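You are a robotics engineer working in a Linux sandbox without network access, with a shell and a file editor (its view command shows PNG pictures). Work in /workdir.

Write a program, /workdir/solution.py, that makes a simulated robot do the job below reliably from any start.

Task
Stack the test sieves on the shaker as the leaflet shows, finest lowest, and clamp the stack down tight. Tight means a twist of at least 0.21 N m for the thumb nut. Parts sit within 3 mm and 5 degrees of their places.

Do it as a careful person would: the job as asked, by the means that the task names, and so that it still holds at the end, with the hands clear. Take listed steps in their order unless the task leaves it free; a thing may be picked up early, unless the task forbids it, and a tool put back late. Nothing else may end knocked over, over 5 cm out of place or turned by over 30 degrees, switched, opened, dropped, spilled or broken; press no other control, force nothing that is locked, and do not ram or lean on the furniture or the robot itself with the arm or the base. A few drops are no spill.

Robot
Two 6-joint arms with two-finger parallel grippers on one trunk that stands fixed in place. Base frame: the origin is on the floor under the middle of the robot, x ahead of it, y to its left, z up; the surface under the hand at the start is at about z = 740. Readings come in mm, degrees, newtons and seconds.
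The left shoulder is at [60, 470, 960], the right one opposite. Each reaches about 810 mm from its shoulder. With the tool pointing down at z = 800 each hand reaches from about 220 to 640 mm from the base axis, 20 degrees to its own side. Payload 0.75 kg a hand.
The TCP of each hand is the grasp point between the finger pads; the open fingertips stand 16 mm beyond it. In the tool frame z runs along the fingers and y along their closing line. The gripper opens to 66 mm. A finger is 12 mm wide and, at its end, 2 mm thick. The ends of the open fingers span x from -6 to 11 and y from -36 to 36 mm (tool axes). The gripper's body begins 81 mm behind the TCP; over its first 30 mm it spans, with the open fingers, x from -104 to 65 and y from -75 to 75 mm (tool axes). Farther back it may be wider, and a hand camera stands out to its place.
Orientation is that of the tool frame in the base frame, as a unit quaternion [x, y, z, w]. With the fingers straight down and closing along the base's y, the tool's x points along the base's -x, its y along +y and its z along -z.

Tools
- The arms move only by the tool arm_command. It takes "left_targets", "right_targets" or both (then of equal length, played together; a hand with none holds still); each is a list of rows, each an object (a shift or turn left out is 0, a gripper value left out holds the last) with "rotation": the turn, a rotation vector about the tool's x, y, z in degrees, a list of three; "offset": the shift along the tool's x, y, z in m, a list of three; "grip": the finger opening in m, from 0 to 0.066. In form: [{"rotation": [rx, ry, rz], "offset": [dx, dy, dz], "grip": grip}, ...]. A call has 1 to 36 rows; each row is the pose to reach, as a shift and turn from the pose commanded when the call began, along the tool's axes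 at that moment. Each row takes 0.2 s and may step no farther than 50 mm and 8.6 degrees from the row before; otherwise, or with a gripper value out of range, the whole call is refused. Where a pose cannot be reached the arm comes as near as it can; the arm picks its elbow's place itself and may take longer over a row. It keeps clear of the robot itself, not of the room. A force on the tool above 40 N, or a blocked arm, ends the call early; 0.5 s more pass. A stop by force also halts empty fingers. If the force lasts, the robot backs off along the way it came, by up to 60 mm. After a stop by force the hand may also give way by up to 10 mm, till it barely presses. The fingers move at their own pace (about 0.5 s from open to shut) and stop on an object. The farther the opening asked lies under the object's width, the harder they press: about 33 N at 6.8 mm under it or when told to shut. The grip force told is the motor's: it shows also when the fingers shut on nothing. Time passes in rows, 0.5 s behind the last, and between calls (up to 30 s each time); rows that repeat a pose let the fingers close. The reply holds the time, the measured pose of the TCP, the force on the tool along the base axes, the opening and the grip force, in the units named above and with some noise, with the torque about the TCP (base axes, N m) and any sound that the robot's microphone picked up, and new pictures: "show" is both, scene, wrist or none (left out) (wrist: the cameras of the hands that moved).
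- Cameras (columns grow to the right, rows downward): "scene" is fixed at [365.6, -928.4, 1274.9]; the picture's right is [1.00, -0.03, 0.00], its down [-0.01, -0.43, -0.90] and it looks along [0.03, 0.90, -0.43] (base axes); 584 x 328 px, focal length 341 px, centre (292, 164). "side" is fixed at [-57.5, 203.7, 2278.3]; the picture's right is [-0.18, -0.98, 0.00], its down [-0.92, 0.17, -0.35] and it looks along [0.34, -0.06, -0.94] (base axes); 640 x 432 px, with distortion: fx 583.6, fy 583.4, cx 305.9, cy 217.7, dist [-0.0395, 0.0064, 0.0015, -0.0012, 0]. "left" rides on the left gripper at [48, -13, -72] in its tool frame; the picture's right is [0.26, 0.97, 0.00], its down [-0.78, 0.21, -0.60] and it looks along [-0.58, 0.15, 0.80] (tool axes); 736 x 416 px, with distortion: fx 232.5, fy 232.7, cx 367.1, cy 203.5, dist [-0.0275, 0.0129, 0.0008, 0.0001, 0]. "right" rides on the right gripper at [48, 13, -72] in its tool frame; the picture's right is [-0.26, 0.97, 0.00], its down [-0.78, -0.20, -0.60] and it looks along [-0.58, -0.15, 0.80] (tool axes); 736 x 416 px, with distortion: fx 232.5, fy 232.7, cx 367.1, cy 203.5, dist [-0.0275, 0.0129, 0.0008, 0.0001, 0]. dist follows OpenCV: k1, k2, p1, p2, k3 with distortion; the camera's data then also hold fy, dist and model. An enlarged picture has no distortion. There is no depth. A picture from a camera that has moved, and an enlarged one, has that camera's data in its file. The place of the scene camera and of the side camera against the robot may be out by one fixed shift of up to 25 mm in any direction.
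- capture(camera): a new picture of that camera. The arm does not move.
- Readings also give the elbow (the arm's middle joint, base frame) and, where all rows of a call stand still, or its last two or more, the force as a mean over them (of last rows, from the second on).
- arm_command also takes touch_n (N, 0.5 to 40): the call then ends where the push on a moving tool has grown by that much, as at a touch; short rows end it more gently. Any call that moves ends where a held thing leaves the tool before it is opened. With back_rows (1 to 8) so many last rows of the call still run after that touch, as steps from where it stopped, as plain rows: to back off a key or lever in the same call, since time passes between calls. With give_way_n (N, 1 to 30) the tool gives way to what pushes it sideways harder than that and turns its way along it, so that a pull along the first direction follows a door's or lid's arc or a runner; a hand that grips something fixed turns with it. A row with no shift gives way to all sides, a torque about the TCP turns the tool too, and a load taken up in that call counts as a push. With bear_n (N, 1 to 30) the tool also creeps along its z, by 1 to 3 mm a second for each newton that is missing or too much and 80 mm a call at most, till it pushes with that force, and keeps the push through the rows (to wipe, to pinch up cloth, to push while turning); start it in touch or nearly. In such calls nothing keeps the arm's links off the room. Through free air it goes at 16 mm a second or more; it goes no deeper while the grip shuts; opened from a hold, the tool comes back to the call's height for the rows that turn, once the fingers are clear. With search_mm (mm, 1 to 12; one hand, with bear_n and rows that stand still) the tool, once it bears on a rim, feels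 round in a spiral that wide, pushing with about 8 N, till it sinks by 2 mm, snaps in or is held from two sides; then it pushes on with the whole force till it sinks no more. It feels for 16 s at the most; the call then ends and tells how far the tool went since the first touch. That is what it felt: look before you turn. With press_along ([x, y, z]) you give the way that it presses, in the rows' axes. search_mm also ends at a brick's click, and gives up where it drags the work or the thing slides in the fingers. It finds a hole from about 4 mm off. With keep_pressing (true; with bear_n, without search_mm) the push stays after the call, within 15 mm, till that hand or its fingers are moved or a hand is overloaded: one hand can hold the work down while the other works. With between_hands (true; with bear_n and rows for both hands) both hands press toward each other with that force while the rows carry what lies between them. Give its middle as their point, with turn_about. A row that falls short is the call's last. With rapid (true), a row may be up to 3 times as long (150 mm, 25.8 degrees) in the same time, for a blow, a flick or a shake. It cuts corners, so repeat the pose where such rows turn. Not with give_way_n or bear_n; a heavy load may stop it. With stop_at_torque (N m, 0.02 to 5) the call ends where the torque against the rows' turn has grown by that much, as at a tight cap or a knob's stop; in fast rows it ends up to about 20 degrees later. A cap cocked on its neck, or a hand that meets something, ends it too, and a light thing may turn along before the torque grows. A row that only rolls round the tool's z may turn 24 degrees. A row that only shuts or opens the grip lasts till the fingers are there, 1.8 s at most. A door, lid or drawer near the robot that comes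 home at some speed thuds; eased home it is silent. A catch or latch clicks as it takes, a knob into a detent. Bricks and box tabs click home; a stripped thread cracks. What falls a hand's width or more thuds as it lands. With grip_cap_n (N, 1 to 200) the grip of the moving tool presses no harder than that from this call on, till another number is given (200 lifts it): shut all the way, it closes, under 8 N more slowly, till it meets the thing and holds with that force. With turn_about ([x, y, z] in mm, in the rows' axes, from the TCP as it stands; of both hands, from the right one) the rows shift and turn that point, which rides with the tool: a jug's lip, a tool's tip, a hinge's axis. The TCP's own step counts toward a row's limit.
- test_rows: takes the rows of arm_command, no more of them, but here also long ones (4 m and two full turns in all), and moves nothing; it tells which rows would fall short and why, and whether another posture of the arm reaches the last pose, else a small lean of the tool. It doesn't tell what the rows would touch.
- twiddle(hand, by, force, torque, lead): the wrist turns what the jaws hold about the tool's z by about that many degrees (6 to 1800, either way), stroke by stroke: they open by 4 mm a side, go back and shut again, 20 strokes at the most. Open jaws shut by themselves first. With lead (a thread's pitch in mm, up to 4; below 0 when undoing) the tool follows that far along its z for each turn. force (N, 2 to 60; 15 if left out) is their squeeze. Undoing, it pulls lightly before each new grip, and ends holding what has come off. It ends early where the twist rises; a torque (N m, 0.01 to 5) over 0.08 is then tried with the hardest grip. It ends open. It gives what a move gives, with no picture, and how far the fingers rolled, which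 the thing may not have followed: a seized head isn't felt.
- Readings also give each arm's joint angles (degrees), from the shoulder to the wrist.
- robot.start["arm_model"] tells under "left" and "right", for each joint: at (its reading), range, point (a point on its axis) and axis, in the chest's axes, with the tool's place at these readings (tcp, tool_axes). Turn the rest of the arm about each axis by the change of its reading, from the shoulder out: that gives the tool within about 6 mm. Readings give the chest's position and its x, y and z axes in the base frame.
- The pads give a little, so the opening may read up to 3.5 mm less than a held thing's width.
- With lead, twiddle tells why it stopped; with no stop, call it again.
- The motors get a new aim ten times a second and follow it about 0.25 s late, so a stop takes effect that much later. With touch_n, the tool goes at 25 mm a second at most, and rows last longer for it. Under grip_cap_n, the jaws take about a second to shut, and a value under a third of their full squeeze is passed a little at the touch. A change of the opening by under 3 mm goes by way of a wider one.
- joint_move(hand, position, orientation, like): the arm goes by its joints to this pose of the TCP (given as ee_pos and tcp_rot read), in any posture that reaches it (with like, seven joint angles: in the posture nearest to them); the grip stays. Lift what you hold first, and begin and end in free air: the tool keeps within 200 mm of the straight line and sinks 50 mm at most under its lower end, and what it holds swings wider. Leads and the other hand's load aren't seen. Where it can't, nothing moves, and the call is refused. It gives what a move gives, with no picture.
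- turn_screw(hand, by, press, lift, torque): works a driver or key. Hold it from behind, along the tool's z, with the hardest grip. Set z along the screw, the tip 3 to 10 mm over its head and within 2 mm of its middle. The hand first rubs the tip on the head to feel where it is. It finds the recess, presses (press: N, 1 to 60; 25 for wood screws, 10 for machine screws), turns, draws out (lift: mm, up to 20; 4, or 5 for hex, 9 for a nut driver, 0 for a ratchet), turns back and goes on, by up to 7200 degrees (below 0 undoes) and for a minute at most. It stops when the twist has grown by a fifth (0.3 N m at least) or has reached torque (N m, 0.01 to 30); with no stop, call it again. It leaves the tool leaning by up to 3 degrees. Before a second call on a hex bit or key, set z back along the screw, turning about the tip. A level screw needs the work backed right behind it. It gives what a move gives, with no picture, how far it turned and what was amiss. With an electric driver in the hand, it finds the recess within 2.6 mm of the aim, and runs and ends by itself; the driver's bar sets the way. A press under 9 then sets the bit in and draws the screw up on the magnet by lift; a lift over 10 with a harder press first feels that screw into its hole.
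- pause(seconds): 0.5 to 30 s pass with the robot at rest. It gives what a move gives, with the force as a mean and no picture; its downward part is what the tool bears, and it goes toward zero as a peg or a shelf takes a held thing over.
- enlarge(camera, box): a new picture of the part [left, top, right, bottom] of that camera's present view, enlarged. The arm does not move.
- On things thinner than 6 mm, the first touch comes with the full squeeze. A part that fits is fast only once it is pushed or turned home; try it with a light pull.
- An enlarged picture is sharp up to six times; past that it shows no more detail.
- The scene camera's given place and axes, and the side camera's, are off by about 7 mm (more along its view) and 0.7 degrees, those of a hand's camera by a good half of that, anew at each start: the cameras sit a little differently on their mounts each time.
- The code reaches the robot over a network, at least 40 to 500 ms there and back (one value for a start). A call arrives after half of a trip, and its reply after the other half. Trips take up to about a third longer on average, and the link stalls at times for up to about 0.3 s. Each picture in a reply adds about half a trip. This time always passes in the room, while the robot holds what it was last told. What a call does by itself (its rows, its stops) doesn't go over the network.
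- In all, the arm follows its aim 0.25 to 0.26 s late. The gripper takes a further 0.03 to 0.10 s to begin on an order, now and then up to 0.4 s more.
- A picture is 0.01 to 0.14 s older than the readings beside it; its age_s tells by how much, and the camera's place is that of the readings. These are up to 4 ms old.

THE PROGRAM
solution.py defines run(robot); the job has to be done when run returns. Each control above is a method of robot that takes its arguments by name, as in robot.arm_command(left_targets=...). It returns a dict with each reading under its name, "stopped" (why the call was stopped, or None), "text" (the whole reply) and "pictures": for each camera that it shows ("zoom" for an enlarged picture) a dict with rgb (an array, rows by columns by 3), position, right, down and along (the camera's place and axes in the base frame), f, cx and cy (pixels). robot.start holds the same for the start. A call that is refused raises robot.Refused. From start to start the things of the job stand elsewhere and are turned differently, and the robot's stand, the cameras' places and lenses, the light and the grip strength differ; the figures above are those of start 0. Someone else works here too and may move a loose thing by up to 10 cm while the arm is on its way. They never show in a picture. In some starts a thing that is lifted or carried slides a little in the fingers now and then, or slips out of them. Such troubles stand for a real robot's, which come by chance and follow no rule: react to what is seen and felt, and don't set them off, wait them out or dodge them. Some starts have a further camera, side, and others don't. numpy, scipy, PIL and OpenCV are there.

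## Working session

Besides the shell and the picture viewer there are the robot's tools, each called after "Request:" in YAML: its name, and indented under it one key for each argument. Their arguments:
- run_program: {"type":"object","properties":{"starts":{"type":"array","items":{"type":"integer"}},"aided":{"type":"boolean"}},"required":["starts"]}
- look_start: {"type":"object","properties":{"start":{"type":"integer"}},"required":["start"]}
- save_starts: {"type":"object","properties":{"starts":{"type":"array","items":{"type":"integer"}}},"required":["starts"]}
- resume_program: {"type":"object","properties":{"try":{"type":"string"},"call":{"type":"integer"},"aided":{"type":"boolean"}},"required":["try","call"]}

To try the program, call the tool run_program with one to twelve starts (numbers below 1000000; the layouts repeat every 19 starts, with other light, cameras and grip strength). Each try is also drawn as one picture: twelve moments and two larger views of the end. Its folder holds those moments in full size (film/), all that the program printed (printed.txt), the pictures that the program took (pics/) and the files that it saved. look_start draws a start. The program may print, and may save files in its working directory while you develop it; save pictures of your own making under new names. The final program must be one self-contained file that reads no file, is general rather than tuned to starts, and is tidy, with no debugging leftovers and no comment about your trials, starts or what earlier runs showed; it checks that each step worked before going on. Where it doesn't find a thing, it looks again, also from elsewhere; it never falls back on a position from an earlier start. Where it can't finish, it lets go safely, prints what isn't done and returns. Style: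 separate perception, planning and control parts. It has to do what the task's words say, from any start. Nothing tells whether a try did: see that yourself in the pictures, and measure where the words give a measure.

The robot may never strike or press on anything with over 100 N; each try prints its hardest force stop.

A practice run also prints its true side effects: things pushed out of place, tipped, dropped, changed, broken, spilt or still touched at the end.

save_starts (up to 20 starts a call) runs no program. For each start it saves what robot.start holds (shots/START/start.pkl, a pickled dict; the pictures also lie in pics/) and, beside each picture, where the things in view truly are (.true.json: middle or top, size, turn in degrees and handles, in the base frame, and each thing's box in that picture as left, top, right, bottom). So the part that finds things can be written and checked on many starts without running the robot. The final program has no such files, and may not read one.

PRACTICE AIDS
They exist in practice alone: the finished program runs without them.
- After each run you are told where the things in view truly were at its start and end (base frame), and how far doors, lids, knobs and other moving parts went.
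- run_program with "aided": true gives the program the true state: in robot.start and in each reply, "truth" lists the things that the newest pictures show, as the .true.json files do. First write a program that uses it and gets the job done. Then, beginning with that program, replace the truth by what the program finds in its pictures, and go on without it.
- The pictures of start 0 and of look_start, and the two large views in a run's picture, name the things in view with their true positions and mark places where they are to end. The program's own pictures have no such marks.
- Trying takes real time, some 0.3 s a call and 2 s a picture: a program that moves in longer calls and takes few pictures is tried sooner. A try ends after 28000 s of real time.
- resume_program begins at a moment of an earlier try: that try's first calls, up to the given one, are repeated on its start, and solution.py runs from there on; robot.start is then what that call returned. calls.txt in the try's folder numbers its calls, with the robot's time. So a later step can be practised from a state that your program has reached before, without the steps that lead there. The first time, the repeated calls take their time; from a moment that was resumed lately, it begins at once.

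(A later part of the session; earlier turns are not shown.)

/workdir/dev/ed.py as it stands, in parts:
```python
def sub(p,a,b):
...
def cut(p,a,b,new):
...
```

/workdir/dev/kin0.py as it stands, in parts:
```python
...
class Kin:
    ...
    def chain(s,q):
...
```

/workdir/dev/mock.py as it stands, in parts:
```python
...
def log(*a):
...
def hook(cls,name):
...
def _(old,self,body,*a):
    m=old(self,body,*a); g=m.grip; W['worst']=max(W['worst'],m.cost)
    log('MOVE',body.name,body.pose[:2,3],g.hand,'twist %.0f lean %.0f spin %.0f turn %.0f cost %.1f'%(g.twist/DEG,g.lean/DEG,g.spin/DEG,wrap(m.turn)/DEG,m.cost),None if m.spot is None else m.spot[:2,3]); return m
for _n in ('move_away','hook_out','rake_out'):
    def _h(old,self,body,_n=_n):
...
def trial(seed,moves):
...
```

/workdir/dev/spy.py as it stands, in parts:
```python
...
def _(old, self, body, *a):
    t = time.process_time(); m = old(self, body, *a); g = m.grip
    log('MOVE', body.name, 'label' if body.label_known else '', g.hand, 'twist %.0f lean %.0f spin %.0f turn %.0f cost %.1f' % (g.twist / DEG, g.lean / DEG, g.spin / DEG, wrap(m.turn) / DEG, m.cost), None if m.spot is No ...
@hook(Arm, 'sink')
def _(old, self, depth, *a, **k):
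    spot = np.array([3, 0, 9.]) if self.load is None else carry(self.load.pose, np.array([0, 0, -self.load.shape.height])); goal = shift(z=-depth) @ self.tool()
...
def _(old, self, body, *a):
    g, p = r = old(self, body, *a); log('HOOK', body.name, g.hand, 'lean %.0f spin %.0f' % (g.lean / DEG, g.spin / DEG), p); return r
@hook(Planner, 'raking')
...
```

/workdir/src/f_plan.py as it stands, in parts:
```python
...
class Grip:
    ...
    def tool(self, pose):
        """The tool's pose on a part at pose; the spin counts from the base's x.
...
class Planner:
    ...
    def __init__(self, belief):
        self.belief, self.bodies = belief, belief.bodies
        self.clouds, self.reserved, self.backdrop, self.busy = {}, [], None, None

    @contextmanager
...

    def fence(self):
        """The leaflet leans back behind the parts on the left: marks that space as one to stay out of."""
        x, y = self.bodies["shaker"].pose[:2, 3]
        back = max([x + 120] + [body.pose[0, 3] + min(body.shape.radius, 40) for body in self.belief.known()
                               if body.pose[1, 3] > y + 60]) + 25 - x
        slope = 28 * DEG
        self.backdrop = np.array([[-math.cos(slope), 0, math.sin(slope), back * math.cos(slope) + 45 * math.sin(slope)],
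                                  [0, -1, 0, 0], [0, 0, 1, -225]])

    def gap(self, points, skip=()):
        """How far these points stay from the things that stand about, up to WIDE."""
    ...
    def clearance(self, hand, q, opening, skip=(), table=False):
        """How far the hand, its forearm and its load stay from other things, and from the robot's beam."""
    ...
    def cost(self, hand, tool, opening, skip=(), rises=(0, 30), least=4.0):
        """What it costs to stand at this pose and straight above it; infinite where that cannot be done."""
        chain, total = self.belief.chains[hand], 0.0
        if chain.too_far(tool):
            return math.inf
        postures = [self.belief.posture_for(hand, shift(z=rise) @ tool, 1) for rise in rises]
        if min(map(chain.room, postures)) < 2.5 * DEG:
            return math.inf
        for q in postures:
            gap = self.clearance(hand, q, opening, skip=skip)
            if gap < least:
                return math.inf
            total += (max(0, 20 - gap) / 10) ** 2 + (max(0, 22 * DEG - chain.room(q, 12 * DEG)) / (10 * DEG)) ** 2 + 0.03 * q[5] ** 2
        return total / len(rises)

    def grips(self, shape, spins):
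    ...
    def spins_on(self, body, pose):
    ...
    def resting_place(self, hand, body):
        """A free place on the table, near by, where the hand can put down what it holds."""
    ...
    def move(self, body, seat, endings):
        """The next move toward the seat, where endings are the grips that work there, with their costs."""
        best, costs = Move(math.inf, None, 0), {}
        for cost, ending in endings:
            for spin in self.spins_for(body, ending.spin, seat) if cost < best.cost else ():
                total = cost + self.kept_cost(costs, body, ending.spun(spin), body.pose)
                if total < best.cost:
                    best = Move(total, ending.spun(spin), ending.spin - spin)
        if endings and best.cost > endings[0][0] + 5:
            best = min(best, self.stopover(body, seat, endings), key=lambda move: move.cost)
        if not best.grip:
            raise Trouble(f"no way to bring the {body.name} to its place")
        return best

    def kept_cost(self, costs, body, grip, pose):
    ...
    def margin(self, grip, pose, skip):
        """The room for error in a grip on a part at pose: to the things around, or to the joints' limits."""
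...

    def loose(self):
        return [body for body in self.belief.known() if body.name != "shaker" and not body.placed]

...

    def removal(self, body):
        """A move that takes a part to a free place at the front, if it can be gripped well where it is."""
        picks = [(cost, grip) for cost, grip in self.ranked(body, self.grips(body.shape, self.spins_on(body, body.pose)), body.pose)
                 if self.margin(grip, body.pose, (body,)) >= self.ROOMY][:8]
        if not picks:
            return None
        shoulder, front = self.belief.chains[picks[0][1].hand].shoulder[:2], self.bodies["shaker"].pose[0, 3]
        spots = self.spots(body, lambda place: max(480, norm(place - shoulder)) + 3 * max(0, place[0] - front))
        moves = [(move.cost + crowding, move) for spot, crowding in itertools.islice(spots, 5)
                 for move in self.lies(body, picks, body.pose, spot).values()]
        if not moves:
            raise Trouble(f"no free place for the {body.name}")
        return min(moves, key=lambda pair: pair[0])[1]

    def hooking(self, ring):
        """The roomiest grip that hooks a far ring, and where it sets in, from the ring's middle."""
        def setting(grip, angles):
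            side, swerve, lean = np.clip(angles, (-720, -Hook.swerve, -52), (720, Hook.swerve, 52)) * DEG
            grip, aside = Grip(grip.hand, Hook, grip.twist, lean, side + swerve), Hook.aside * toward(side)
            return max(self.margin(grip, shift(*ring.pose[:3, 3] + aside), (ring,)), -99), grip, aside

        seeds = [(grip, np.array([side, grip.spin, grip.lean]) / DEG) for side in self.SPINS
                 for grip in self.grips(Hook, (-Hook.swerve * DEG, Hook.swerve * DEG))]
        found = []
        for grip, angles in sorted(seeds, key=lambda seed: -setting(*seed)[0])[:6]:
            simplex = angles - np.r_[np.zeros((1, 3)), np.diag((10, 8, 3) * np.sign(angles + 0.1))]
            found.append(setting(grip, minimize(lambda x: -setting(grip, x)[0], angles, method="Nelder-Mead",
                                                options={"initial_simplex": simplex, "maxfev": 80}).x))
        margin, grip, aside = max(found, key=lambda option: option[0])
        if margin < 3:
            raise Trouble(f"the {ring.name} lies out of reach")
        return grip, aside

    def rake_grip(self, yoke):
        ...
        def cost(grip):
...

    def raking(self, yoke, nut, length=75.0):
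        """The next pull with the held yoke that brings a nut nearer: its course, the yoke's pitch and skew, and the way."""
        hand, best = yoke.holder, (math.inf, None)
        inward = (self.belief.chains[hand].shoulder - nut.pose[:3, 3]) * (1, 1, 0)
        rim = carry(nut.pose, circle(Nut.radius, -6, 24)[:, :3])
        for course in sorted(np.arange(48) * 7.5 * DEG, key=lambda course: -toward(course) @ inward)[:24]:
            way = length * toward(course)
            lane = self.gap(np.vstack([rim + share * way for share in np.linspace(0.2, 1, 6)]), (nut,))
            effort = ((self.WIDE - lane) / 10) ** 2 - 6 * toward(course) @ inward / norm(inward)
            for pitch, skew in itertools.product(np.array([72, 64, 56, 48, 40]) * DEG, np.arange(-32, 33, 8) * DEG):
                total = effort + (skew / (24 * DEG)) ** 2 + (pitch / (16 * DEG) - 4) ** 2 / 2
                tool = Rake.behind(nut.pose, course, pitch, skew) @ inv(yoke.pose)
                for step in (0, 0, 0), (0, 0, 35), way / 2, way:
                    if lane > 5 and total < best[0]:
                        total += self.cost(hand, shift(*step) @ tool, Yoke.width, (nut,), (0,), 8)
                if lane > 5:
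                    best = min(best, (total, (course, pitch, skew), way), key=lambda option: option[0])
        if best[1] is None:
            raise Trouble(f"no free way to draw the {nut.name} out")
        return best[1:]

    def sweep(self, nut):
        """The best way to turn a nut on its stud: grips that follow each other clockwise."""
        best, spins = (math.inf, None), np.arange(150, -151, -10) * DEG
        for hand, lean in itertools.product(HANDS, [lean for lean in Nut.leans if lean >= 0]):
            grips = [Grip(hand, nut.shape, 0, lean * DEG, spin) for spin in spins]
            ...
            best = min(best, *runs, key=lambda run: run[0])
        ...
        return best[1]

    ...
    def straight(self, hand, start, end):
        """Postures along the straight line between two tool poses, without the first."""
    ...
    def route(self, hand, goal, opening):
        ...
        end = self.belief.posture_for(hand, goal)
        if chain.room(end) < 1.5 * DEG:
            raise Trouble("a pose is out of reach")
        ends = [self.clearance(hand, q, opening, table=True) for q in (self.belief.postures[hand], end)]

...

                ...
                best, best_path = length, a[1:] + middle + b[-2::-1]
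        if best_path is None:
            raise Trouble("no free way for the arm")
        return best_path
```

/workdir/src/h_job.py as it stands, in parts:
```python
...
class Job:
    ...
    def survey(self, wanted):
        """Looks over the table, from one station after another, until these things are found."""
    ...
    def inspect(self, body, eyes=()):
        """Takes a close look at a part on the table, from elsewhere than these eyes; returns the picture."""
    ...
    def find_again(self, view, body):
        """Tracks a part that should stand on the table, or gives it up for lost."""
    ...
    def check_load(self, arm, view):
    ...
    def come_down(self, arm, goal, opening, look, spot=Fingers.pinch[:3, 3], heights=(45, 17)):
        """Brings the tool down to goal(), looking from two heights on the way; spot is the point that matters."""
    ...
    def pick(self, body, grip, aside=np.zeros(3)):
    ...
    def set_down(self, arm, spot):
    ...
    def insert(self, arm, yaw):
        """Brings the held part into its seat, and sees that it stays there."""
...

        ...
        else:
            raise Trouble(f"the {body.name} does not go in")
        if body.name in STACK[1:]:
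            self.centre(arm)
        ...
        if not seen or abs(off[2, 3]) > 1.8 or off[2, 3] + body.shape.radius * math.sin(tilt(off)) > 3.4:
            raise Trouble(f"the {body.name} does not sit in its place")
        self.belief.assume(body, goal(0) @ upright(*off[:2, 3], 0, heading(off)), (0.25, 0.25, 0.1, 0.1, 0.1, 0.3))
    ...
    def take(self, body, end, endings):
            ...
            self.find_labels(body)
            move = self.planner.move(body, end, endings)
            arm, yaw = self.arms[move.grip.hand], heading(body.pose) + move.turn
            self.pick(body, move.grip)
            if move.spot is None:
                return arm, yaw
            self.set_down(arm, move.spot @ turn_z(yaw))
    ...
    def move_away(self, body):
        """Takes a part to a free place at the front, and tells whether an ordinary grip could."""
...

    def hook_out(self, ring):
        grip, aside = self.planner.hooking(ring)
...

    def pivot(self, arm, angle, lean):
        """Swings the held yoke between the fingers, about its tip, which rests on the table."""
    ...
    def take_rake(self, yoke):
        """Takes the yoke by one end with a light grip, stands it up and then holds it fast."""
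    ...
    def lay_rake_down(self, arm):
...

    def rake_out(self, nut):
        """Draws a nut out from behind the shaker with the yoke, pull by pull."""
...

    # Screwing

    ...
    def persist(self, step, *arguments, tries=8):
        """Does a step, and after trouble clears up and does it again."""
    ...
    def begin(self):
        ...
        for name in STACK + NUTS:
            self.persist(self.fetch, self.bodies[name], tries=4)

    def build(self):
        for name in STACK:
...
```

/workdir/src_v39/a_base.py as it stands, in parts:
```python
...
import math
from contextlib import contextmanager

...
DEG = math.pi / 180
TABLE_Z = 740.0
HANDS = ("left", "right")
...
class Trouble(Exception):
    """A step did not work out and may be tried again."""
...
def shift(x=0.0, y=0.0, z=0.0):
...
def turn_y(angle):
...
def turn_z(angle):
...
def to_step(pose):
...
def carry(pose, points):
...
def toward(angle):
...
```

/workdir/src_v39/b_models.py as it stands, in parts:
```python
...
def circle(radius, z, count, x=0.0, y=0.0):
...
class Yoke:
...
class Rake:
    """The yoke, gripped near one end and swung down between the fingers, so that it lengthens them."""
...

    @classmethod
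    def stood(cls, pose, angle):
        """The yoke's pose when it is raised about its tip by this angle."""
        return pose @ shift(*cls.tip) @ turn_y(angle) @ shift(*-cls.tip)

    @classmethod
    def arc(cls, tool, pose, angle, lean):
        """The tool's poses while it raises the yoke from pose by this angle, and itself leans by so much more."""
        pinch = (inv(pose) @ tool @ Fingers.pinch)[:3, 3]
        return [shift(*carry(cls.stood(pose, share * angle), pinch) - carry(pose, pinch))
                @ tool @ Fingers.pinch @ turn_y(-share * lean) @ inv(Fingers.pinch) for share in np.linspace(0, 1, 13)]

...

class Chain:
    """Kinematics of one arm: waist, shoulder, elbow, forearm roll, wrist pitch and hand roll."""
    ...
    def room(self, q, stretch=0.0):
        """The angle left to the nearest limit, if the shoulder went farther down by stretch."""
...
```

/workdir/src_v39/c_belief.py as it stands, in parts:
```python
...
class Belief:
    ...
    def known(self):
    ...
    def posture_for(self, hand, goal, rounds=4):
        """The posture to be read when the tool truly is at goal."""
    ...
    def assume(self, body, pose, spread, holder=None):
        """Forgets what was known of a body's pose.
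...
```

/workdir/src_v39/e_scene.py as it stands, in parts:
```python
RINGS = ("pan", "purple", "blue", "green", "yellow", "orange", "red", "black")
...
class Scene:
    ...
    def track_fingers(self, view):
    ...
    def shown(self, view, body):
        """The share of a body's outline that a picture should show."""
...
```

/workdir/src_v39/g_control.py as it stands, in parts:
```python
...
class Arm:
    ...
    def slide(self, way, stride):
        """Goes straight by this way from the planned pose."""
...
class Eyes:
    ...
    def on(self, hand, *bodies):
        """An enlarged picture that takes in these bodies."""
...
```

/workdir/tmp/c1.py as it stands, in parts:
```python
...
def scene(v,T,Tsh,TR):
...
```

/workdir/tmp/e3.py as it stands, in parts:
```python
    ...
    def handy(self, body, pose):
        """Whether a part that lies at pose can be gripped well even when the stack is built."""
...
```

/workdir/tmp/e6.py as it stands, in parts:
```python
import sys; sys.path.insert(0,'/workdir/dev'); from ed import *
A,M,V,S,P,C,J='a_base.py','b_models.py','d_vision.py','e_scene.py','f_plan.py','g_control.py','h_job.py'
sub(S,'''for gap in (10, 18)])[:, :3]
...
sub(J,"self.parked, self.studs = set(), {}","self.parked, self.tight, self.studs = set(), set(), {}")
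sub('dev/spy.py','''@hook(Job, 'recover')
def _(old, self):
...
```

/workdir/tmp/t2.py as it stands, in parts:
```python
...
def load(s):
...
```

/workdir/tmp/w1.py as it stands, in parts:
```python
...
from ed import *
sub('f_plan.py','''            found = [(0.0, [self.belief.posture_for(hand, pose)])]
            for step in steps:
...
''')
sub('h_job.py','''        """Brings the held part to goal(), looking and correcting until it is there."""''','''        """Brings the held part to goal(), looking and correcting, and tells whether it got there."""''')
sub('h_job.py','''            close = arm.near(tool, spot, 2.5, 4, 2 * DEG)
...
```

```bash
cd /workdir; cat tmp/mockA.txt tmp/mockB.txt | cut -c1-330; pgrep -af mock.py
```

```text
1 L1 ok odd 0 worst 5 58s 
2 L2 ok odd 0 worst 3 67s 
3 L3 ok odd 0 worst 6 68s 
4 L4 ok odd 0 worst 5 62s 
5 L5 FAIL no free way for the arm odd 8 worst 1 44s ['TROUBLE no free way for the arm @ stack>insert>go>travel>route']
6 L6 ok odd 0 worst 6 68s 
7 L7 ok odd 0 worst 5 55s 
8 L8 ok odd 0 worst 5 50s 
9 L9 ok odd 0 worst 5 66s 
10 L10 ok odd 0 worst 11 58s 
11 L11 ok odd 0 worst 4 72s 
12 L12 ok odd 0 worst 5 77s 
13 L13 FAIL no way to bring the black to its place odd 7 worst 8 44s ['TROUBLE no way to bring the black to its place @ stack>take>move']
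14 L14 ok odd 1 worst 4 81s ['TROUBLE no free way for the arm @ fetch>hook_out>set_down>go>travel>route']
15 L15 ok odd 0 worst 6 66s 
16 L16 ok odd 0 worst 4 57s 
17 L17 FAIL the black lies out of reach odd 3 worst 0 5s ['TROUBLE the black lies out of reach @ fetch>hook_out>hooking']
18 L18 ok odd 1 worst 11 52s ['TROUBLE the cover does not reach its place as it lies in the fingers @ stack>insert>line_up']
19 L0 ok odd 0 worst 5 64s 
20 L1 ok odd 0 worst 5 54s 
21 L2 ok odd 0 worst 3 62s 
22 L3 ok odd 0 worst 5 66s 
23 L4 ok odd 0 worst 5 56s 
24 L5 ok odd 0 worst 5 81s 
25 L6 ok odd 0 worst 4 69s 
26 L7 ok odd 0 worst 6 65s 
27 L8 ok odd 0 worst 5 53s 
28 L9 ok odd 0 worst 5 68s 
29 L10 ok odd 0 worst 11 59s 
30 L11 ok odd 0 worst 5 64s 
31 L12 ok odd 1 worst 4 88s ['TROUBLE the green does not reach its place as it lies in the fingers @ stack>insert>line_up']
32 L13 ok odd 0 worst 11 65s 
33 L14 ok odd 0 worst 4 73s 
34 L15 ok odd 0 worst 6 59s 
35 L16 ok odd 0 worst 6 53s 
36 L17 FAIL no way to bring the second nut to its place odd 7 worst 7 71s ['TROUBLE no way to bring the second nut to its place @ stack>take>move']
37 L18 ok odd 0 worst 11 57s 
38 L0 ok odd 0 worst 5 73s 
```

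```bash
cd /workdir; for s in 5 13 17 36 14; do echo "== $s"; awk '!seen[$0]++' tmp/mock/$s.txt | tail -9 | cut -c1-170; done; grep -B3 -A3 "no free way" tmp/mock/14.txt; python - <<'E'
import pickle,json
sh=pickle.load(open('/workdir/tmp/shakers.pkl','rb'))
for s in (5,13,14,17):
    print(s,[round(x) for x in sh[s][:2]],[tuple(int(v) for v in t['centre'][:2]) for t in json.load(open(f'/workdir/tmp/truth{s}.json'))])
E
```

```text
== 5
MOVE pan [510.79 481.7 ] left twist -90 lean 0 spin 90 turn -90 cost 1.4 None
TROUBLE no free way for the arm @ stack>insert>go>travel>route
MOVE pan [505.37 474.61] left twist -90 lean 0 spin 90 turn -90 cost 1.4 None
== 13
MOVE green [ 633.31 -313.31] right twist -90 lean 35 spin 409 turn 86 cost 3.9 None
MOVE yellow [633.31 197.69] left twist 90 lean 21 spin 208 turn -13 cost 2.8 None
MOVE orange [ 472.31 -273.31] right twist -90 lean 35 spin 323 turn 172 cost 5.2 None
MOVE red [361.31 270.69] left twist -90 lean -20 spin 472 turn 83 cost 2.4 None
SLIP red
MOVE black [ 727.31 -181.31] right twist 90 lean -45 spin 142 turn 53 cost 8.4 [362.31  27.69]
HELPER black [ 727.31 -181.31] -> [ 710.84 -112.27]
TROUBLE the black is not where it was @ stack>take>pick>approach>come_down>find_again
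TROUBLE no way to bring the black to its place @ stack>take>move
== 17
HELPER black [671.41 -58.65] -> [747.96 -88.97]
TROUBLE the black is not where it was @ fetch>hook_out>pick>approach>come_down>find_again
TROUBLE the black lies out of reach @ fetch>hook_out>hooking
== 36
HELPER yoke [ 568.56 -354.15] -> [ 641.02 -303.87]
TROUBLE the yoke is not where it was @ fetch>rake_out>take_rake>approach>come_down>find_again
RAKE_OUT second nut [661.56  76.85] -> [639.17 -63.77]
MOVE yoke [ 641.02 -303.87] right twist 0 lean 8 spin 9 turn 81 cost 5.0 [350.56 -98.15]
MOVE yoke [350.63 -98.14] left twist 0 lean 35 spin 270 turn 0 cost 3.4 None
MOVE second nut [639.17 -63.77] right twist 0 lean 42 spin 45 turn 0 cost 3.8 None
HELPER second nut [639.17 -63.77] -> [671.3    5.03]
TROUBLE the second nut is not where it was @ stack>take>pick>approach>come_down>find_again
TROUBLE no way to bring the second nut to its place @ stack>take>move
== 14
MOVE black [527.72 373.7 ] left twist -90 lean 0 spin 379 turn 131 cost 0.9 None
MOVE cover [598.78 636.08] left twist 0 lean 8 spin 15 turn -45 cost 0.8 None
MOVE yoke [ 466.78 -268.92] right twist 0 lean 0 spin 13 turn 77 cost 3.2 [357.78 -51.92]
HELPER yoke [ 466.78 -268.92] -> [ 405.76 -330.56]
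TROUBLE the yoke is not where it was @ stack>take>pick>approach>come_down>find_again
MOVE yoke [ 405.76 -330.56] right twist 0 lean 0 spin 13 turn 77 cost 3.2 [357.78 -51.92]
MOVE yoke [357.98 -51.65] left twist 0 lean 16 spin 270 turn 0 cost 1.7 None
MOVE first nut [410.78  86.08] left twist 0 lean 24 spin 345 turn -15 cost 1.2 None
MOVE second nut [445.78 343.08] left twist 0 lean 8 spin 300 turn 45 cost 0.3 None
TROUBLE no free way for the arm @ fetch>hook_out>set_down>go>travel>route
MOVE pan [482.78 530.08] left twist 90 lean 0 spin 270 turn -90 cost 1.5 None
HELPER pan [482.78 530.08] -> [534.16 541.72]
TROUBLE the pan is not where it was @ stack>take>pick>approach>come_down>find_again
5 [490, 138] [(514, 487), (341, 112), (465, 353), (356, -337), (351, 299), (345, -157), (373, 520), (603, -6), (574, 613), (545, -204), (604, 296), (397, -59)]
13 [539, 39] [(552, 404), (420, -133), (381, 109), (626, -301), (626, 210), (465, -261), (354, 283), (720, -169), (416, 455), (391, -442), (527, 292), (362, -47)]
14 [539, 188] [(480, 534), (444, -18), (375, 203), (614, -85), (602, 431), (486, -149), (368, 539), (678, 84), (596, 640), (464, -265), (408, 90), (443, 347)]
17 [540, 88] [(628, 411), (462, -100), (432, 264), (616, -191), (586, 294), (447, -246), (485, 427), (667, -60), (555, 577), (573, -353), (429, 165), (666, 78)]
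```

```bash
cd /workdir; cat > tmp/v5.py <<'E'
import sys; sys.path.insert(0,'/workdir/dev')
import mock; from mock import *
@hook(Planner,'route')
def _(old,self,hand,goal,opening):
    try: return old(self,hand,goal,opening)
    except Trouble as e:
        B=self.belief; ch=B.chains[hand]; start=B.tool(hand); print(e,hand)
        for nm,pose in (('start',start),('goal',goal)):
            q=B.posture_for(hand,pose); print(nm,pose[:3,3],q/DEG,'gap %.1f'%self.clearance(hand,q,opening,table=True))
            inward = (ch.shoulder - pose[:3, 3]) * (1, 1, 0); inward /= norm(inward); high = max(0, 1045 - pose[2, 3])
            steps = [(0, 0, 40), (0, 0, 90), (-80, 0, 25), (-110, 0, 70), 50 * inward + (0, 0, 50), 130 * inward + (0, 0, 70),
                             40 * inward + (0, 0, high), 130 * inward + (0, 0, high), (-110, 0, high)]+[100 * toward(angle) + (0, 0, 45) for angle in self.SPINS[::3]]
            for s in steps:
                path=self.straight(hand,pose,shift(*s)@pose)
                print('  ',np.round(s),'room %.1f'%(min(map(ch.room,path))/DEG),'gap %.1f'%min(self.clearance(hand,q,opening,table=True) for q in path), path[-1]/DEG)
        raise SystemExit
trial(int(sys.argv[1]),5)
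E
export OMP_NUM_THREADS=1; python tmp/v5.py 5; python tmp/v5.py 14
```

```text
no free way for the arm left
start [513.34 518.8  789.21] [-6.67 44.04 81.16 -1.18 54.74 -4.54] gap 22.7
   [ 0  0 40] room 38.5 gap 30.0 [-6.64 39.67 79.9  -1.14 60.42 -4.57]
   [ 0  0 90] room 38.4 gap 30.0 [-6.59 35.11 76.86 -1.11 68.06 -4.59]
   [-80   0  25] room 39.4 gap 16.4 [ -8.16  29.77 101.31  -1.23  49.11  -5.98]
   [-110    0   70] room 39.7 gap 30.0 [ -8.85  19.72 105.99  -1.18  54.6   -6.75]
   [-50.  -5.  50.] room 39.6 gap 30.0 [-6.75 30.93 92.97 -1.17 56.24 -4.63]
   [-129.  -14.   70.] room 39.3 gap 26.9 [ -6.99  16.48 110.72  -1.19  53.18  -4.85]
   [-40.  -4. 256.] room 30.5 gap 30.0 [-6.53 20.58 66.09 -1.07 93.5  -4.72]
   [-129.  -14.  256.] room 34.5 gap 30.0 [-6.76  3.41 87.56 -1.07 89.49 -4.93]
   [-110.    0.  256.] room 34.1 gap 30.0 [-8.64  7.33 83.11 -1.07 89.94 -6.84]
   [100.   0.  45.] room 22.8 gap 26.5 [-5.36 58.19 43.91 -1.08 77.54 -3.42]
   [71. 71. 45.] room 26.8 gap 28.4 [-13.15  54.21  51.49  -1.09  73.96 -11.29]
   [  0. 100.  45.] room 37.4 gap 28.4 [-18.54  42.86  72.77  -1.12  64.2  -16.68]
   [-71.  71.  45.] room 38.7 gap 27.1 [-17.91  30.91  94.09  -1.18  55.07 -15.94]
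   [-100.    0.   45.] room 39.4 gap 21.4 [ -8.62  24.34 105.16  -1.21  50.76  -6.47]
   [-71. -71.  45.] room 39.1 gap 22.3 [ 2.59 28.03 99.21 -1.18 53.03  4.86]
   [  -0. -100.   45.] room 37.8 gap 21.6 [ 5.92 39.02 80.1  -1.12 60.97  8.16]
   [ 71. -71.  45.] room 29.9 gap 28.4 [ 2.   51.13 57.57 -1.09 71.13  4.09]
goal [523.92 131.74 838.45] [ 35.8   61.61  36.91  -1.02  81.   -52.07] gap 7.4
   [ 0  0 40] room 20.1 gap 7.5 [ 35.81  59.72  32.75  -1.02  87.06 -52.09]
   [ 0  0 90] room 11.8 gap 7.5 [ 35.84  59.36  23.76  -1.01  96.37 -52.12]
   [-80   0  25] room 22.6 gap -2.8 [ 41.08  45.57  62.28  -1.04  71.98 -46.64]
   [-110    0   70] room 22.6 gap -2.5 [ 43.43  38.3   65.89  -1.03  75.74 -44.29]
   [-40.  29.  50.] room 22.8 gap -3.2 [ 35.79  46.5   55.45  -1.03  77.8  -52.05]
   [-105.   77.   70.] room 23.4 gap -6.1 [ 35.74  30.06  79.42  -1.04  70.56 -52.05]
   [-32.  24. 207.] room 3.8 gap 3.1 [ 35.88  51.4   15.84  -1.03 112.32 -52.18]
   [-105.   77.  207.] room 22.3 gap -5.1 [ 35.83  25.41  59.52  -1.01  95.1  -52.13]
   [-110.    0.  207.] room 21.7 gap 0.3 [ 43.5   35.87  43.25  -1.02 100.76 -44.38]
   [100.   0.  45.] room -12.0 gap 18.5 [ 30.54  76.91   0.    -1.02 102.28 -57.54]
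   [71. 71. 45.] room -3.1 gap 1.5 [ 26.29  71.34   8.87  -1.01  99.05 -61.82]
   [  0. 100.  45.] room 21.8 gap -6.0 [ 26.83  46.35  56.65  -1.02  76.7  -61.14]
   [-71.  71.  45.] room 23.1 gap -6.8 [ 33.87  37.45  72.41  -1.04  70.05 -53.95]
   [-100.    0.   45.] room 22.5 gap -2.6 [ 42.62  41.29  65.81  -1.04  72.8  -45.09]
   [-71. -71.  45.] room 20.3 gap -6.8 [ 45.89  57.31  36.47  -1.01  85.85 -41.86]
   [  -0. -100.   45.] room -12.0 gap -6.5 [ 43.03  76.58   0.    -1.02 102.69 -44.87]
   [ 71. -71.  45.] room -12.0 gap 7.7 [ 36.97  77.22   0.    -1.02 102.01 -51.01]
no free way for the arm left
start [679.38 139.22 791.7 ] [  30.36   75.97   29.7   -21.55   43.05 -157.63] gap 11.3
   [ 0  0 40] room 6.3 gap 11.3 [  30.34   72.59   28.67  -20.34   47.31 -159.31]
   [ 0  0 90] room 6.2 gap 11.3 [  30.31   70.11   23.94  -18.86   54.31 -161.57]
   [-80   0  25] room 9.3 gap -9.2 [  34.83   56.82   62.53  -32.58   31.51 -142.03]
   [-110    0   70] room 9.3 gap -6.8 [  36.79   48.04   69.5   -33.03   33.86 -140.42]
   [-44.  24.  50.] room 9.4 gap -6.1 [  30.61   57.9    55.27  -24.66   35.82 -153.59]
   [-115.   61.   70.] room 10.0 gap -5.6 [  31.17   41.4    81.55  -31.96   26.76 -144.88]
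   [-35.  19. 253.] room 0.7 gap 11.9 [  30.43   59.46   12.72  -16.71   75.67 -166.3 ]
   [-115.   61.  253.] room 8.7 gap -6.3 [  31.03   30.78   61.93  -19.21   55.49 -160.94]
   [-110.    0.  253.] room 8.1 gap -3.4 [  36.66   39.9    47.49  -22.09   62.12 -155.81]
   [100.   0.  45.] room -12.0 gap -3.2 [  26.26   87.26    0.    -15.11   60.29 -168.12]
   [71. 71. 45.] room -12.0 gap -3.4 [  21.52   86.69    0.    -11.74   60.26 -173.9 ]
   [  0. 100.  45.] room 1.4 gap -5.3 [  21.41   59.47   53.39  -14.86   34.13 -169.57]
   [-71.  71.  45.] room 9.6 gap -4.8 [  27.59   49.49   72.32  -26.53   26.68 -153.03]
   [-100.    0.   45.] room 9.2 gap -6.3 [  36.12   51.84   67.78  -34.03   31.76 -139.62]
   [-71. -71.  45.] room 6.6 gap -6.9 [  39.95   66.83   38.88  -28.97   46.02 -144.14]
   [  -0. -100.   45.] room -12.0 gap -5.9 [  37.95   86.89    0.    -22.77   63.21 -154.59]
   [ 71. -71.  45.] room -12.0 gap -4.6 [  32.55   87.33    0.    -19.39   61.41 -160.66]
goal [548.26 404.88 794.68] [-2.61 41.72 97.91 57.74 31.74 79.58] gap 17.2
   [ 0  0 40] room 24.6 gap 17.2 [-2.63 36.31 97.36 49.15 34.77 89.68]
   [ 0  0 90] room 24.6 gap 17.2 [ -2.66  30.42  95.26  40.28  39.84 100.6 ]
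   [-80   0  25] room 22.2 gap 15.3 [ -3.2   27.98 116.55  66.13  30.18  69.36]
   [-110    0   70] room 23.5 gap 21.6 [ -3.53  16.49 121.48  55.34  32.94  81.55]
   [-50.   7.  50.] room 24.0 gap 24.2 [ -4.02  28.16 108.91  53.76  33.74  82.99]
   [-129.   17.   70.] room 23.7 gap 21.0 [ -7.26  13.9  125.09  55.98  34.67  77.43]
   [-40.   5. 250.] room 24.6 gap 19.1 [ -3.83  12.28  87.4   25.62  60.89 121.64]
   [-129.   17.  250.] room 24.3 gap 22.1 [ -7.39  -4.23 105.01  27.22  61.73 117.27]
   [-110.    0.  250.] room 24.3 gap 22.0 [ -3.66  -0.94 101.89  26.03  59.61 120.92]
   [100.   0.  45.] room 24.8 gap 7.6 [ -2.17  51.36  68.43  35.05  43.95 107.81]
   [71. 71. 45.] room 25.4 gap 6.6 [-10.59  47.64  75.44  38.91  46.57  96.43]
   [  0. 100.  45.] room 25.2 gap 10.8 [-16.2   38.03  93.05  45.24  44.57  82.91]
   [-71.  71.  45.] room 24.4 gap 20.0 [-14.82  27.46 111.51  53.57  39.19  73.28]
   [-100.    0.   45.] room 22.9 gap 18.3 [ -3.41  22.02 120.42  62.46  30.99  73.39]
   [-71. -71.  45.] room 16.8 gap 6.2 [  8.8   26.47 113.08  60.02  24.83  86.9 ]
   [  -0. -100.   45.] room 19.4 gap -5.9 [ 11.21  36.81  95.12  44.65  27.45 105.79]
   [ 71. -71.  45.] room 23.9 gap 6.2 [  6.11  46.78  76.95  35.86  36.19 112.34]
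```

```bash
cd /workdir; cat > tmp/w2.py <<'E'
import sys; sys.path.insert(0,'/workdir/dev')
from ed import *
sub('a_base.py','from contextlib import contextmanager','from contextlib import contextmanager, suppress')
cut('b_models.py','''    @classmethod
    def behind(''','''class Chain''','''    @classmethod
    def behind(cls, part, course, pitch, skew):
        """The yoke's pose for drawing a round part along course: its tip is just off the table, its underside faces the part."""
        pose = turn_z(course + math.pi) @ turn_y(pitch) @ turn_z(skew)
        brim = part.pose[:3, 3] - part.shape.radius * toward(course) + (0, 0, part.shape.stencil[0, 2])
        rise = TABLE_Z + 3 + Yoke.half_width * abs(pose[2, 1])
        face = cls.tip + ((brim[2] - rise) / pose[2, 0], 0, 0)
        return shift(*brim - cls.slack * toward(course) - carry(pose, face)) @ pose


''')
sub('f_plan.py','''        self.clouds, self.reserved, self.backdrop, self.busy = {}, [], None, None
''','''        self.clouds, self.reserved, self.shunned, self.backdrop, self.busy = {}, [], [], None, None
''')
sub('f_plan.py','''    def fence(self):''','''    def shun(self, hand, tool):
        """Makes a pose that led to trouble dearer, so that the next try goes another way."""
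        self.shunned.append((hand, tool))

    def fence(self):''')
sub('f_plan.py','''        return total / len(rises)
''','''        return total / len(rises) + sum(4 for side, bad in self.shunned if side == hand and norm(bad[:3, 3] - tool[:3, 3]) < 55
                                        and norm(to_step(inv(bad) @ tool)[3:]) < 20 * DEG)
''')
sub('f_plan.py','''        """The next move toward the seat, where endings are the grips that work there, with their costs."""''','''        """The next move toward the seat, if there is one; endings are the grips that work there, with their costs."""''')
sub('f_plan.py','''        if not best.grip:
            raise Trouble(f"no way to bring the {body.name} to its place")
        return best
''','''        return best if best.grip else None
''')
sub('f_plan.py','''        """The roomiest grip that hooks a far ring, and where it sets in, from the ring's middle."""''','''        """The roomiest grip that hooks a far ring, if any does, and where it sets in, from the ring's middle."""''')
sub('f_plan.py','''        if margin < 3:
            raise Trouble(f"the {ring.name} lies out of reach")
        return grip, aside
''','''        return grip if margin > 3 else None, aside
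''')
cut('f_plan.py','    def raking(','    def sweep(','''    def raking(self, yoke, body, length=75.0):
        """The next pull with the held yoke that brings a part nearer: its course, the yoke's pitch and skew, and the way."""
        hand, best = yoke.holder, (math.inf, None)
        inward = (self.belief.chains[hand].shoulder - body.pose[:3, 3]) * (1, 1, 0)
        rim = carry(body.pose, circle(body.shape.radius, 10 - body.shape.height, 24)[:, :3])
        for course in sorted(np.arange(48) * 7.5 * DEG, key=lambda course: -toward(course) @ inward)[:24]:
            way = length * toward(course)
            lane = self.gap(np.vstack([rim + share * way for share in np.linspace(0.2, 1, 6)]), (body,))
            effort = ((self.WIDE - lane) / 10) ** 2 - 6 * toward(course) @ inward / norm(inward)
            for pitch, skew in itertools.product(np.array([72, 64, 56, 48, 40]) * DEG, np.arange(-32, 33, 8) * DEG) if lane > 5 else ():
                total = effort + (skew / (24 * DEG)) ** 2 + (pitch / (16 * DEG) - 4) ** 2 / 2
                tool = Rake.behind(body, course, pitch, skew) @ inv(yoke.pose)
                for step in (0, 0, 0), (0, 0, 35), way / 2, way:
                    if total < best[0]:
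                        total += self.cost(hand, shift(*step) @ tool, Yoke.width, (body,), (0,), 8)
                best = min(best, (total, (course, pitch, skew), way), key=lambda option: option[0])
        if best[1] is None:
            raise Trouble(f"no free way to draw the {body.name} out")
        return best[1:]

''')
sub('f_plan.py','''        if chain.room(end) < 1.5 * DEG:
            raise''','''        if chain.room(end) < 1.5 * DEG:
            self.shun(hand, goal)
            raise''')
sub('f_plan.py','''        if best_path is None:
            raise''','''        if best_path is None:
            self.shun(hand, start)
            self.shun(hand, goal)
            raise''')
sub('h_job.py','''        else:
            raise Trouble(f"the {body.name} does not go in")''','''        else:
            self.planner.shun(arm.hand, arm.tool())
            raise Trouble(f"the {body.name} does not go in")''')
sub('h_job.py','''            raise Trouble(f"the {body.name} does not sit in its place")''','''            self.planner.shun(arm.hand, arm.tool())
            raise Trouble(f"the {body.name} does not sit in its place")''')
sub('h_job.py','''            move = self.planner.move(body, end, endings)
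''','''            move = self.planner.move(body, end, endings)
            if not move:
                self.fetch(body)
                continue
''')
cut('h_job.py','    def hook_out(','    def pivot(','''    def hook_out(self, body):
        """Takes a far ring to a free place near by, and tells whether a finger could hook it."""
        grip, aside = self.planner.hooking(body) if body.name in RINGS else (None, None)
        if grip:
            self.pick(body, grip, aside)
            self.set_down(self.arms[grip.hand], self.planner.resting_place(grip.hand, body))
        return bool(grip)

''')
cut('h_job.py','    def rake_out(','    # Screwing','''    def rake_out(self, body):
        """Draws a part out from behind the shaker with the yoke, pull by pull."""
        yoke = self.bodies["yoke"]
        self.survey([yoke])
        arm = self.take_rake(yoke)

        def look():
            view = self.eyes.on(arm.hand, yoke, body)
            self.check_load(arm, view)
            if self.scene.shown(view, body) > 0.6:
                self.find_again(view, body)

        for _ in range(8):
            angles, way = self.planner.raking(yoke, body)
            self.come_down(arm, lambda: Rake.behind(body, *angles) @ inv(yoke.pose), None, look,
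                           carry(yoke.pose, Rake.tip), (36, 22))
            arm.slide(way * (1 + Rake.slack / norm(way)), 8.0)
            arm.slide(-way * Rake.slack / norm(way) + (0, 0, 24), 12.0)
            self.belief.assume(body, shift(*way) @ body.pose, (18, 18, 0.1, 0.1, 0.1, 1))
            body.label_known = False
            look()
            if self.planner.handy(body, 1.5 * Planner.ROOMY):
                break
        self.lay_rake_down(arm)
        self.inspect(body)

    def fetch(self, body):
        """Brings a part that is hard to reach nearer, in the plainest way that will do."""
        for _ in range(3):
            self.survey([body])
            if self.move_away(body) or self.hook_out(body):
                return
            if body.name == "yoke" or self.bodies["yoke"].placed:
                break
            self.rake_out(body)
        raise Trouble(f"the {body.name} does not come within reach")

    def prepare(self, body, *means):
        """Uses the first of these means that works on a part that the stack, or the yoke on it, would cut off."""
        def step():
            self.survey([body])
            return self.planner.handy(body) or any(way(body) for way in means)

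        with suppress(Trouble):
            self.persist(step, tries=4)

''')
sub('h_job.py','''            self.persist(self.fetch, self.bodies[name], tries=4)

    def build''','''            self.prepare(self.bodies[name], self.move_away, self.hook_out)

    def build''')
sub('h_job.py','''            self.persist(self.fetch, self.bodies[name], tries=4)
        self.persist(self.stack''','''            self.prepare(self.bodies[name], self.fetch)
        self.persist(self.stack''')
cut('f_plan.py','    def loose(self):','    def removal(','''    def handy(self, body, margin=ROOMY):
        """Whether a part can be gripped with this margin once the stack is built and the other parts are gone."""
        loose = [other for other in self.belief.known() if other.name != "shaker" and not other.placed]
        self.reserved = self.STACKED
        found = any(self.margin(grip, body.pose, loose) >= margin for grip in self.grips(body.shape, self.spins_on(body, body.pose)))
        self.reserved = []
        return found

''')
sub('dev/mock.py','''    m=old(self,body,*a); g=m.grip;''','''    m=old(self,body,*a)
    if not m: return log('NOMOVE',body.name,body.pose[:2,3])
    g=m.grip;''')
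sub('dev/spy.py','''m = old(self, body, *a); g = m.grip
''','''m = old(self, body, *a)
    if not m: return log('NOMOVE', body.name)
    g = m.grip
''')
sub('dev/spy.py','''log('HOOK', body.name, g.hand, 'lean %.0f spin %.0f' % (g.lean / DEG, g.spin / DEG), p)''','''log('HOOK', body.name, g and (g.hand, 'lean %.0f spin %.0f' % (g.lean / DEG, g.spin / DEG)), p)''')
E
python tmp/w2.py; grep -n "ease\|\.loose(" src/*.py; export OMP_NUM_THREADS=1 OPENBLAS_NUM_THREADS=1; (for s in 5 13 14; do python dev/mock.py $s $((s+1)) 5; done > tmp/mockA.txt 2>&1 &); for s in 17 36 0; do python dev/mock.py $s $((s+1)) 5; done; sleep 20; cat tmp/mockA.txt; grep -E "HOOK|RAKE|AWAY|NOMOVE|TROUBLE" tmp/mock/{5,13,14,17,36,0}.txt | grep -v "not where" | cut -c1-170
```

```text
src/g_control.py:99:        """Postures along a path from the planned one, one a row, eased in and out."""
src/h_job.py:159:    def release(self, arm, rest, spread):
src/h_job.py:171:        if not self.release(arm, upright(*now[:2, 3], TABLE_Z + body.shape.height, heading(now)), (2, 2, 0.1, 0.1, 0.1, 1)):
src/h_job.py:286:        seen = self.release(arm, goal(0), body.shape.settling)
17 L17 ok odd 1 worst 5 90s ['TROUBLE the black does not reach its place as it lies in the fingers @ stack>insert>line_up']
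36 L17 ok odd 0 worst 7 82s 
0 L0 ok odd 0 worst 5 69s 
5 L5 ok odd 1 worst 5 88s ['TROUBLE no free way for the arm @ stack>insert>go>travel>route']
13 L13 ok odd 0 worst 11 66s 
14 L14 ok odd 1 worst 4 75s ['TROUBLE no free way for the arm @ step><genexpr>>hook_out>set_down>go>travel>route']
tmp/mock/5.txt:TROUBLE no free way for the arm @ stack>insert>go>travel>route
tmp/mock/13.txt:NOMOVE black [ 710.84 -112.27]
tmp/mock/13.txt:HOOK_OUT black [ 710.84 -112.27] -> [ 600.56 -159.19]
tmp/mock/14.txt:TROUBLE no free way for the arm @ step><genexpr>>hook_out>set_down>go>travel>route
tmp/mock/17.txt:NOMOVE black [747.96 -88.97]
tmp/mock/17.txt:RAKE_OUT black [747.96 -88.97] -> [677.16 -84.2 ]
tmp/mock/17.txt:MOVE_AWAY black [677.16 -84.2 ] -> [ 359.26 -248.77]
tmp/mock/17.txt:TROUBLE the black does not reach its place as it lies in the fingers @ stack>insert>line_up
tmp/mock/17.txt:RAKE_OUT second nut [670.41  79.35] -> [646.12 -62.74]
tmp/mock/17.txt:MOVE_AWAY second nut [646.12 -62.74] -> [359.25 -95.78]
tmp/mock/36.txt:RAKE_OUT second nut [661.56  76.85] -> [639.17 -63.77]
tmp/mock/36.txt:RAKE_OUT second nut [640.79  -1.02] -> [647.98 -77.35]
tmp/mock/36.txt:MOVE_AWAY second nut [647.98 -77.35] -> [350.71 -98.11]
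tmp/mock/0.txt:RAKE_OUT first nut [621.5   71.47] -> [596.33 -71.88]
tmp/mock/0.txt:RAKE_OUT first nut [687.6  -65.51] -> [ 612.38 -106.2 ]
tmp/mock/0.txt:MOVE_AWAY first nut [ 612.38 -106.2 ] -> [305.39 -97.5 ]
```

```bash
cd /workdir; python - <<'E'
import sys; sys.path.insert(0,'/workdir/dev')
from ed import *
sub('h_job.py','self.survey([yoke])\n        arm = self.take_rake','self.survey([yoke, body])\n        arm = self.take_rake')
E
cat > dev/t_rake2.py <<'E'
def main(robot):
    job = Job(robot)
    for hand in HANDS: job.scene.track_fingers(job.eyes.lenses[hand])
    job.persist(job.survey, job.bodies.values(), tries=2)
    black = job.bodies['black']
    try: job.persist(job.rake_out, black, tries=2)
    except Trouble as e: print(e)
    print(black.pose[:3, 3])
    job.persist(job.park, 'right')
E
python dev/build.py spy.py t_rake2.py; export OMP_NUM_THREADS=1 OPENBLAS_NUM_THREADS=1; nohup python dev/mock.py 40 78 5 > tmp/mockA.txt 2>&1 &
```

```text
2229 lines
```

Request:
run_program:
  starts: [55,51,52]

```text
start 55: the program ran to its end; ended at 110 s after 63 calls; force stops 0; side effects: none; picture: runs/040_start55/film.png
truly, at the start (base frame, mm): catch pan middle [628.0, 411.0, 752.0], turned 117.0 degrees; test sieve middle [462.0, -100.0, 752.0], turned 54.0 degrees; test sieve middle [432.0, 264.0, 752.0], turned 132.0 degrees; test sieve middle [616.0, -191.0, 752.0], turned 90.0 degrees; test sieve middle [586.0, 294.0, 752.0], turned 159.0 degrees; test sieve middle [447.0, -246.0, 752.0], turned -62.0 degrees; test sieve middle [485.0, 427.0, 752.0], turned 9.0 degrees; test sieve middle [667.0, -60.0, 752.0], turned -151.0 degrees; sieve cover middle [555.0, 577.0, 753.0], turned -109.0 degrees; clamp yoke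 middle [573.0, -353.0, 747.0], turned -171.0 degrees; thumb nut middle [429.0, 165.0, 749.0], turned 20.0 degrees; thumb nut middle [666.0, 78.0, 749.0], turned -79.0 degrees
truly, at the end (base frame, mm): catch pan middle [628.0, 411.0, 752.0], turned 117.0 degrees; test sieve middle [462.0, -100.0, 752.0], turned 54.0 degrees; test sieve middle [432.0, 264.0, 752.0], turned 132.0 degrees; test sieve middle [602.0, -198.0, 752.0], turned 78.0 degrees; test sieve middle [586.0, 294.0, 752.0], turned 159.0 degrees; test sieve middle [447.0, -246.0, 752.0], turned -62.0 degrees; test sieve middle [485.0, 427.0, 752.0], turned 9.0 degrees; test sieve middle [709.0, -20.0, 752.0], turned -133.0 degrees; sieve cover middle [555.0, 577.0, 753.0], turned -109.0 degrees; clamp yoke middle [585.0, -424.0, 747.0], turned -136.0 degrees; thumb nut middle [429.0, 165.0, 749.0], turned 20.0 degrees; thumb nut middle [666.0, 78.0, 749.0], turned -79.0 degrees
the yoke is not where it was
[716.19 -22.05 764.  ]

start 51: the program ran to its end; ended at 133 s after 75 calls; force stops 0; side effects: none; picture: runs/040_start51/film.png
truly, at the start (base frame, mm): catch pan middle [552.0, 404.0, 752.0], turned 80.0 degrees; test sieve middle [420.0, -133.0, 752.0], turned -69.0 degrees; test sieve middle [381.0, 109.0, 752.0], turned -68.0 degrees; test sieve middle [626.0, -301.0, 752.0], turned 4.0 degrees; test sieve middle [626.0, 210.0, 752.0], turned 103.0 degrees; test sieve middle [465.0, -261.0, 752.0], turned -82.0 degrees; test sieve middle [354.0, 283.0, 752.0], turned 7.0 degrees; test sieve middle [720.0, -169.0, 752.0], turned -128.0 degrees; sieve cover middle [416.0, 455.0, 753.0], turned 93.0 degrees; clamp yoke middle [391.0, -442.0, 747.0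], turned -97.0 degrees; thumb nut middle [527.0, 292.0, 749.0], turned 180.0 degrees; thumb nut middle [362.0, -47.0, 749.0], turned -100.0 degrees
truly, at the end (base frame, mm): catch pan middle [552.0, 404.0, 752.0], turned 80.0 degrees; test sieve middle [420.0, -133.0, 752.0], turned -69.0 degrees; test sieve middle [381.0, 109.0, 752.0], turned -68.0 degrees; test sieve middle [626.0, -301.0, 752.0], turned 4.0 degrees; test sieve middle [626.0, 210.0, 752.0], turned 103.0 degrees; test sieve middle [465.0, -261.0, 752.0], turned -82.0 degrees; test sieve middle [354.0, 283.0, 752.0], turned 7.0 degrees; test sieve middle [656.0, -186.0, 752.0], turned -127.0 degrees; sieve cover middle [416.0, 455.0, 753.0], turned 93.0 degrees; clamp yoke middle [393.0, -443.0, 747.0], turned -97.0 degrees; thumb nut middle [527.0, 292.0, 749.0], turned 180.0 degrees; thumb nut middle [362.0, -47.0, 749.0], turned -100.0 degrees
[ 657.67 -186.91  763.99]

start 52: the program ran to its end; ended at 132 s after 65 calls; force stops 0; side effects: none; picture: runs/040_start52/film.png
truly, at the start (base frame, mm): catch pan middle [480.0, 534.0, 752.0], turned 91.0 degrees; test sieve middle [444.0, -18.0, 752.0], turned -98.0 degrees; test sieve middle [375.0, 203.0, 752.0], turned 171.0 degrees; test sieve middle [614.0, -85.0, 752.0], turned -81.0 degrees; test sieve middle [602.0, 431.0, 752.0], turned -158.0 degrees; test sieve middle [486.0, -149.0, 752.0], turned 125.0 degrees; test sieve middle [368.0, 539.0, 752.0], turned 21.0 degrees; test sieve middle [678.0, 84.0, 752.0], turned -11.0 degrees; sieve cover middle [596.0, 640.0, 753.0], turned 30.0 degrees; clamp yoke middle [464.0, -265.0, 747.0], turned 13.0 degrees; thumb nut middle [408.0, 90.0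, 749.0], turned 112.0 degrees; thumb nut middle [443.0, 347.0, 749.0], turned -160.0 degrees
truly, at the end (base frame, mm): catch pan middle [480.0, 534.0, 752.0], turned 91.0 degrees; test sieve middle [444.0, -18.0, 752.0], turned -98.0 degrees; test sieve middle [375.0, 203.0, 752.0], turned 171.0 degrees; test sieve middle [614.0, -85.0, 752.0], turned -81.0 degrees; test sieve middle [602.0, 431.0, 752.0], turned -158.0 degrees; test sieve middle [486.0, -149.0, 752.0], turned 125.0 degrees; test sieve middle [368.0, 539.0, 752.0], turned 21.0 degrees; test sieve middle [544.0, 8.0, 752.0], turned -24.0 degrees; sieve cover middle [596.0, 640.0, 753.0], turned 30.0 degrees; clamp yoke middle [466.0, -265.0, 747.0], turned 15.0 degrees; thumb nut middle [408.0, 90.0, 749.0], turned 112.0 degrees; thumb nut middle [443.0, 347.0, 749.0], turned -160.0 degrees
[546.72   4.56 764.  ]
```

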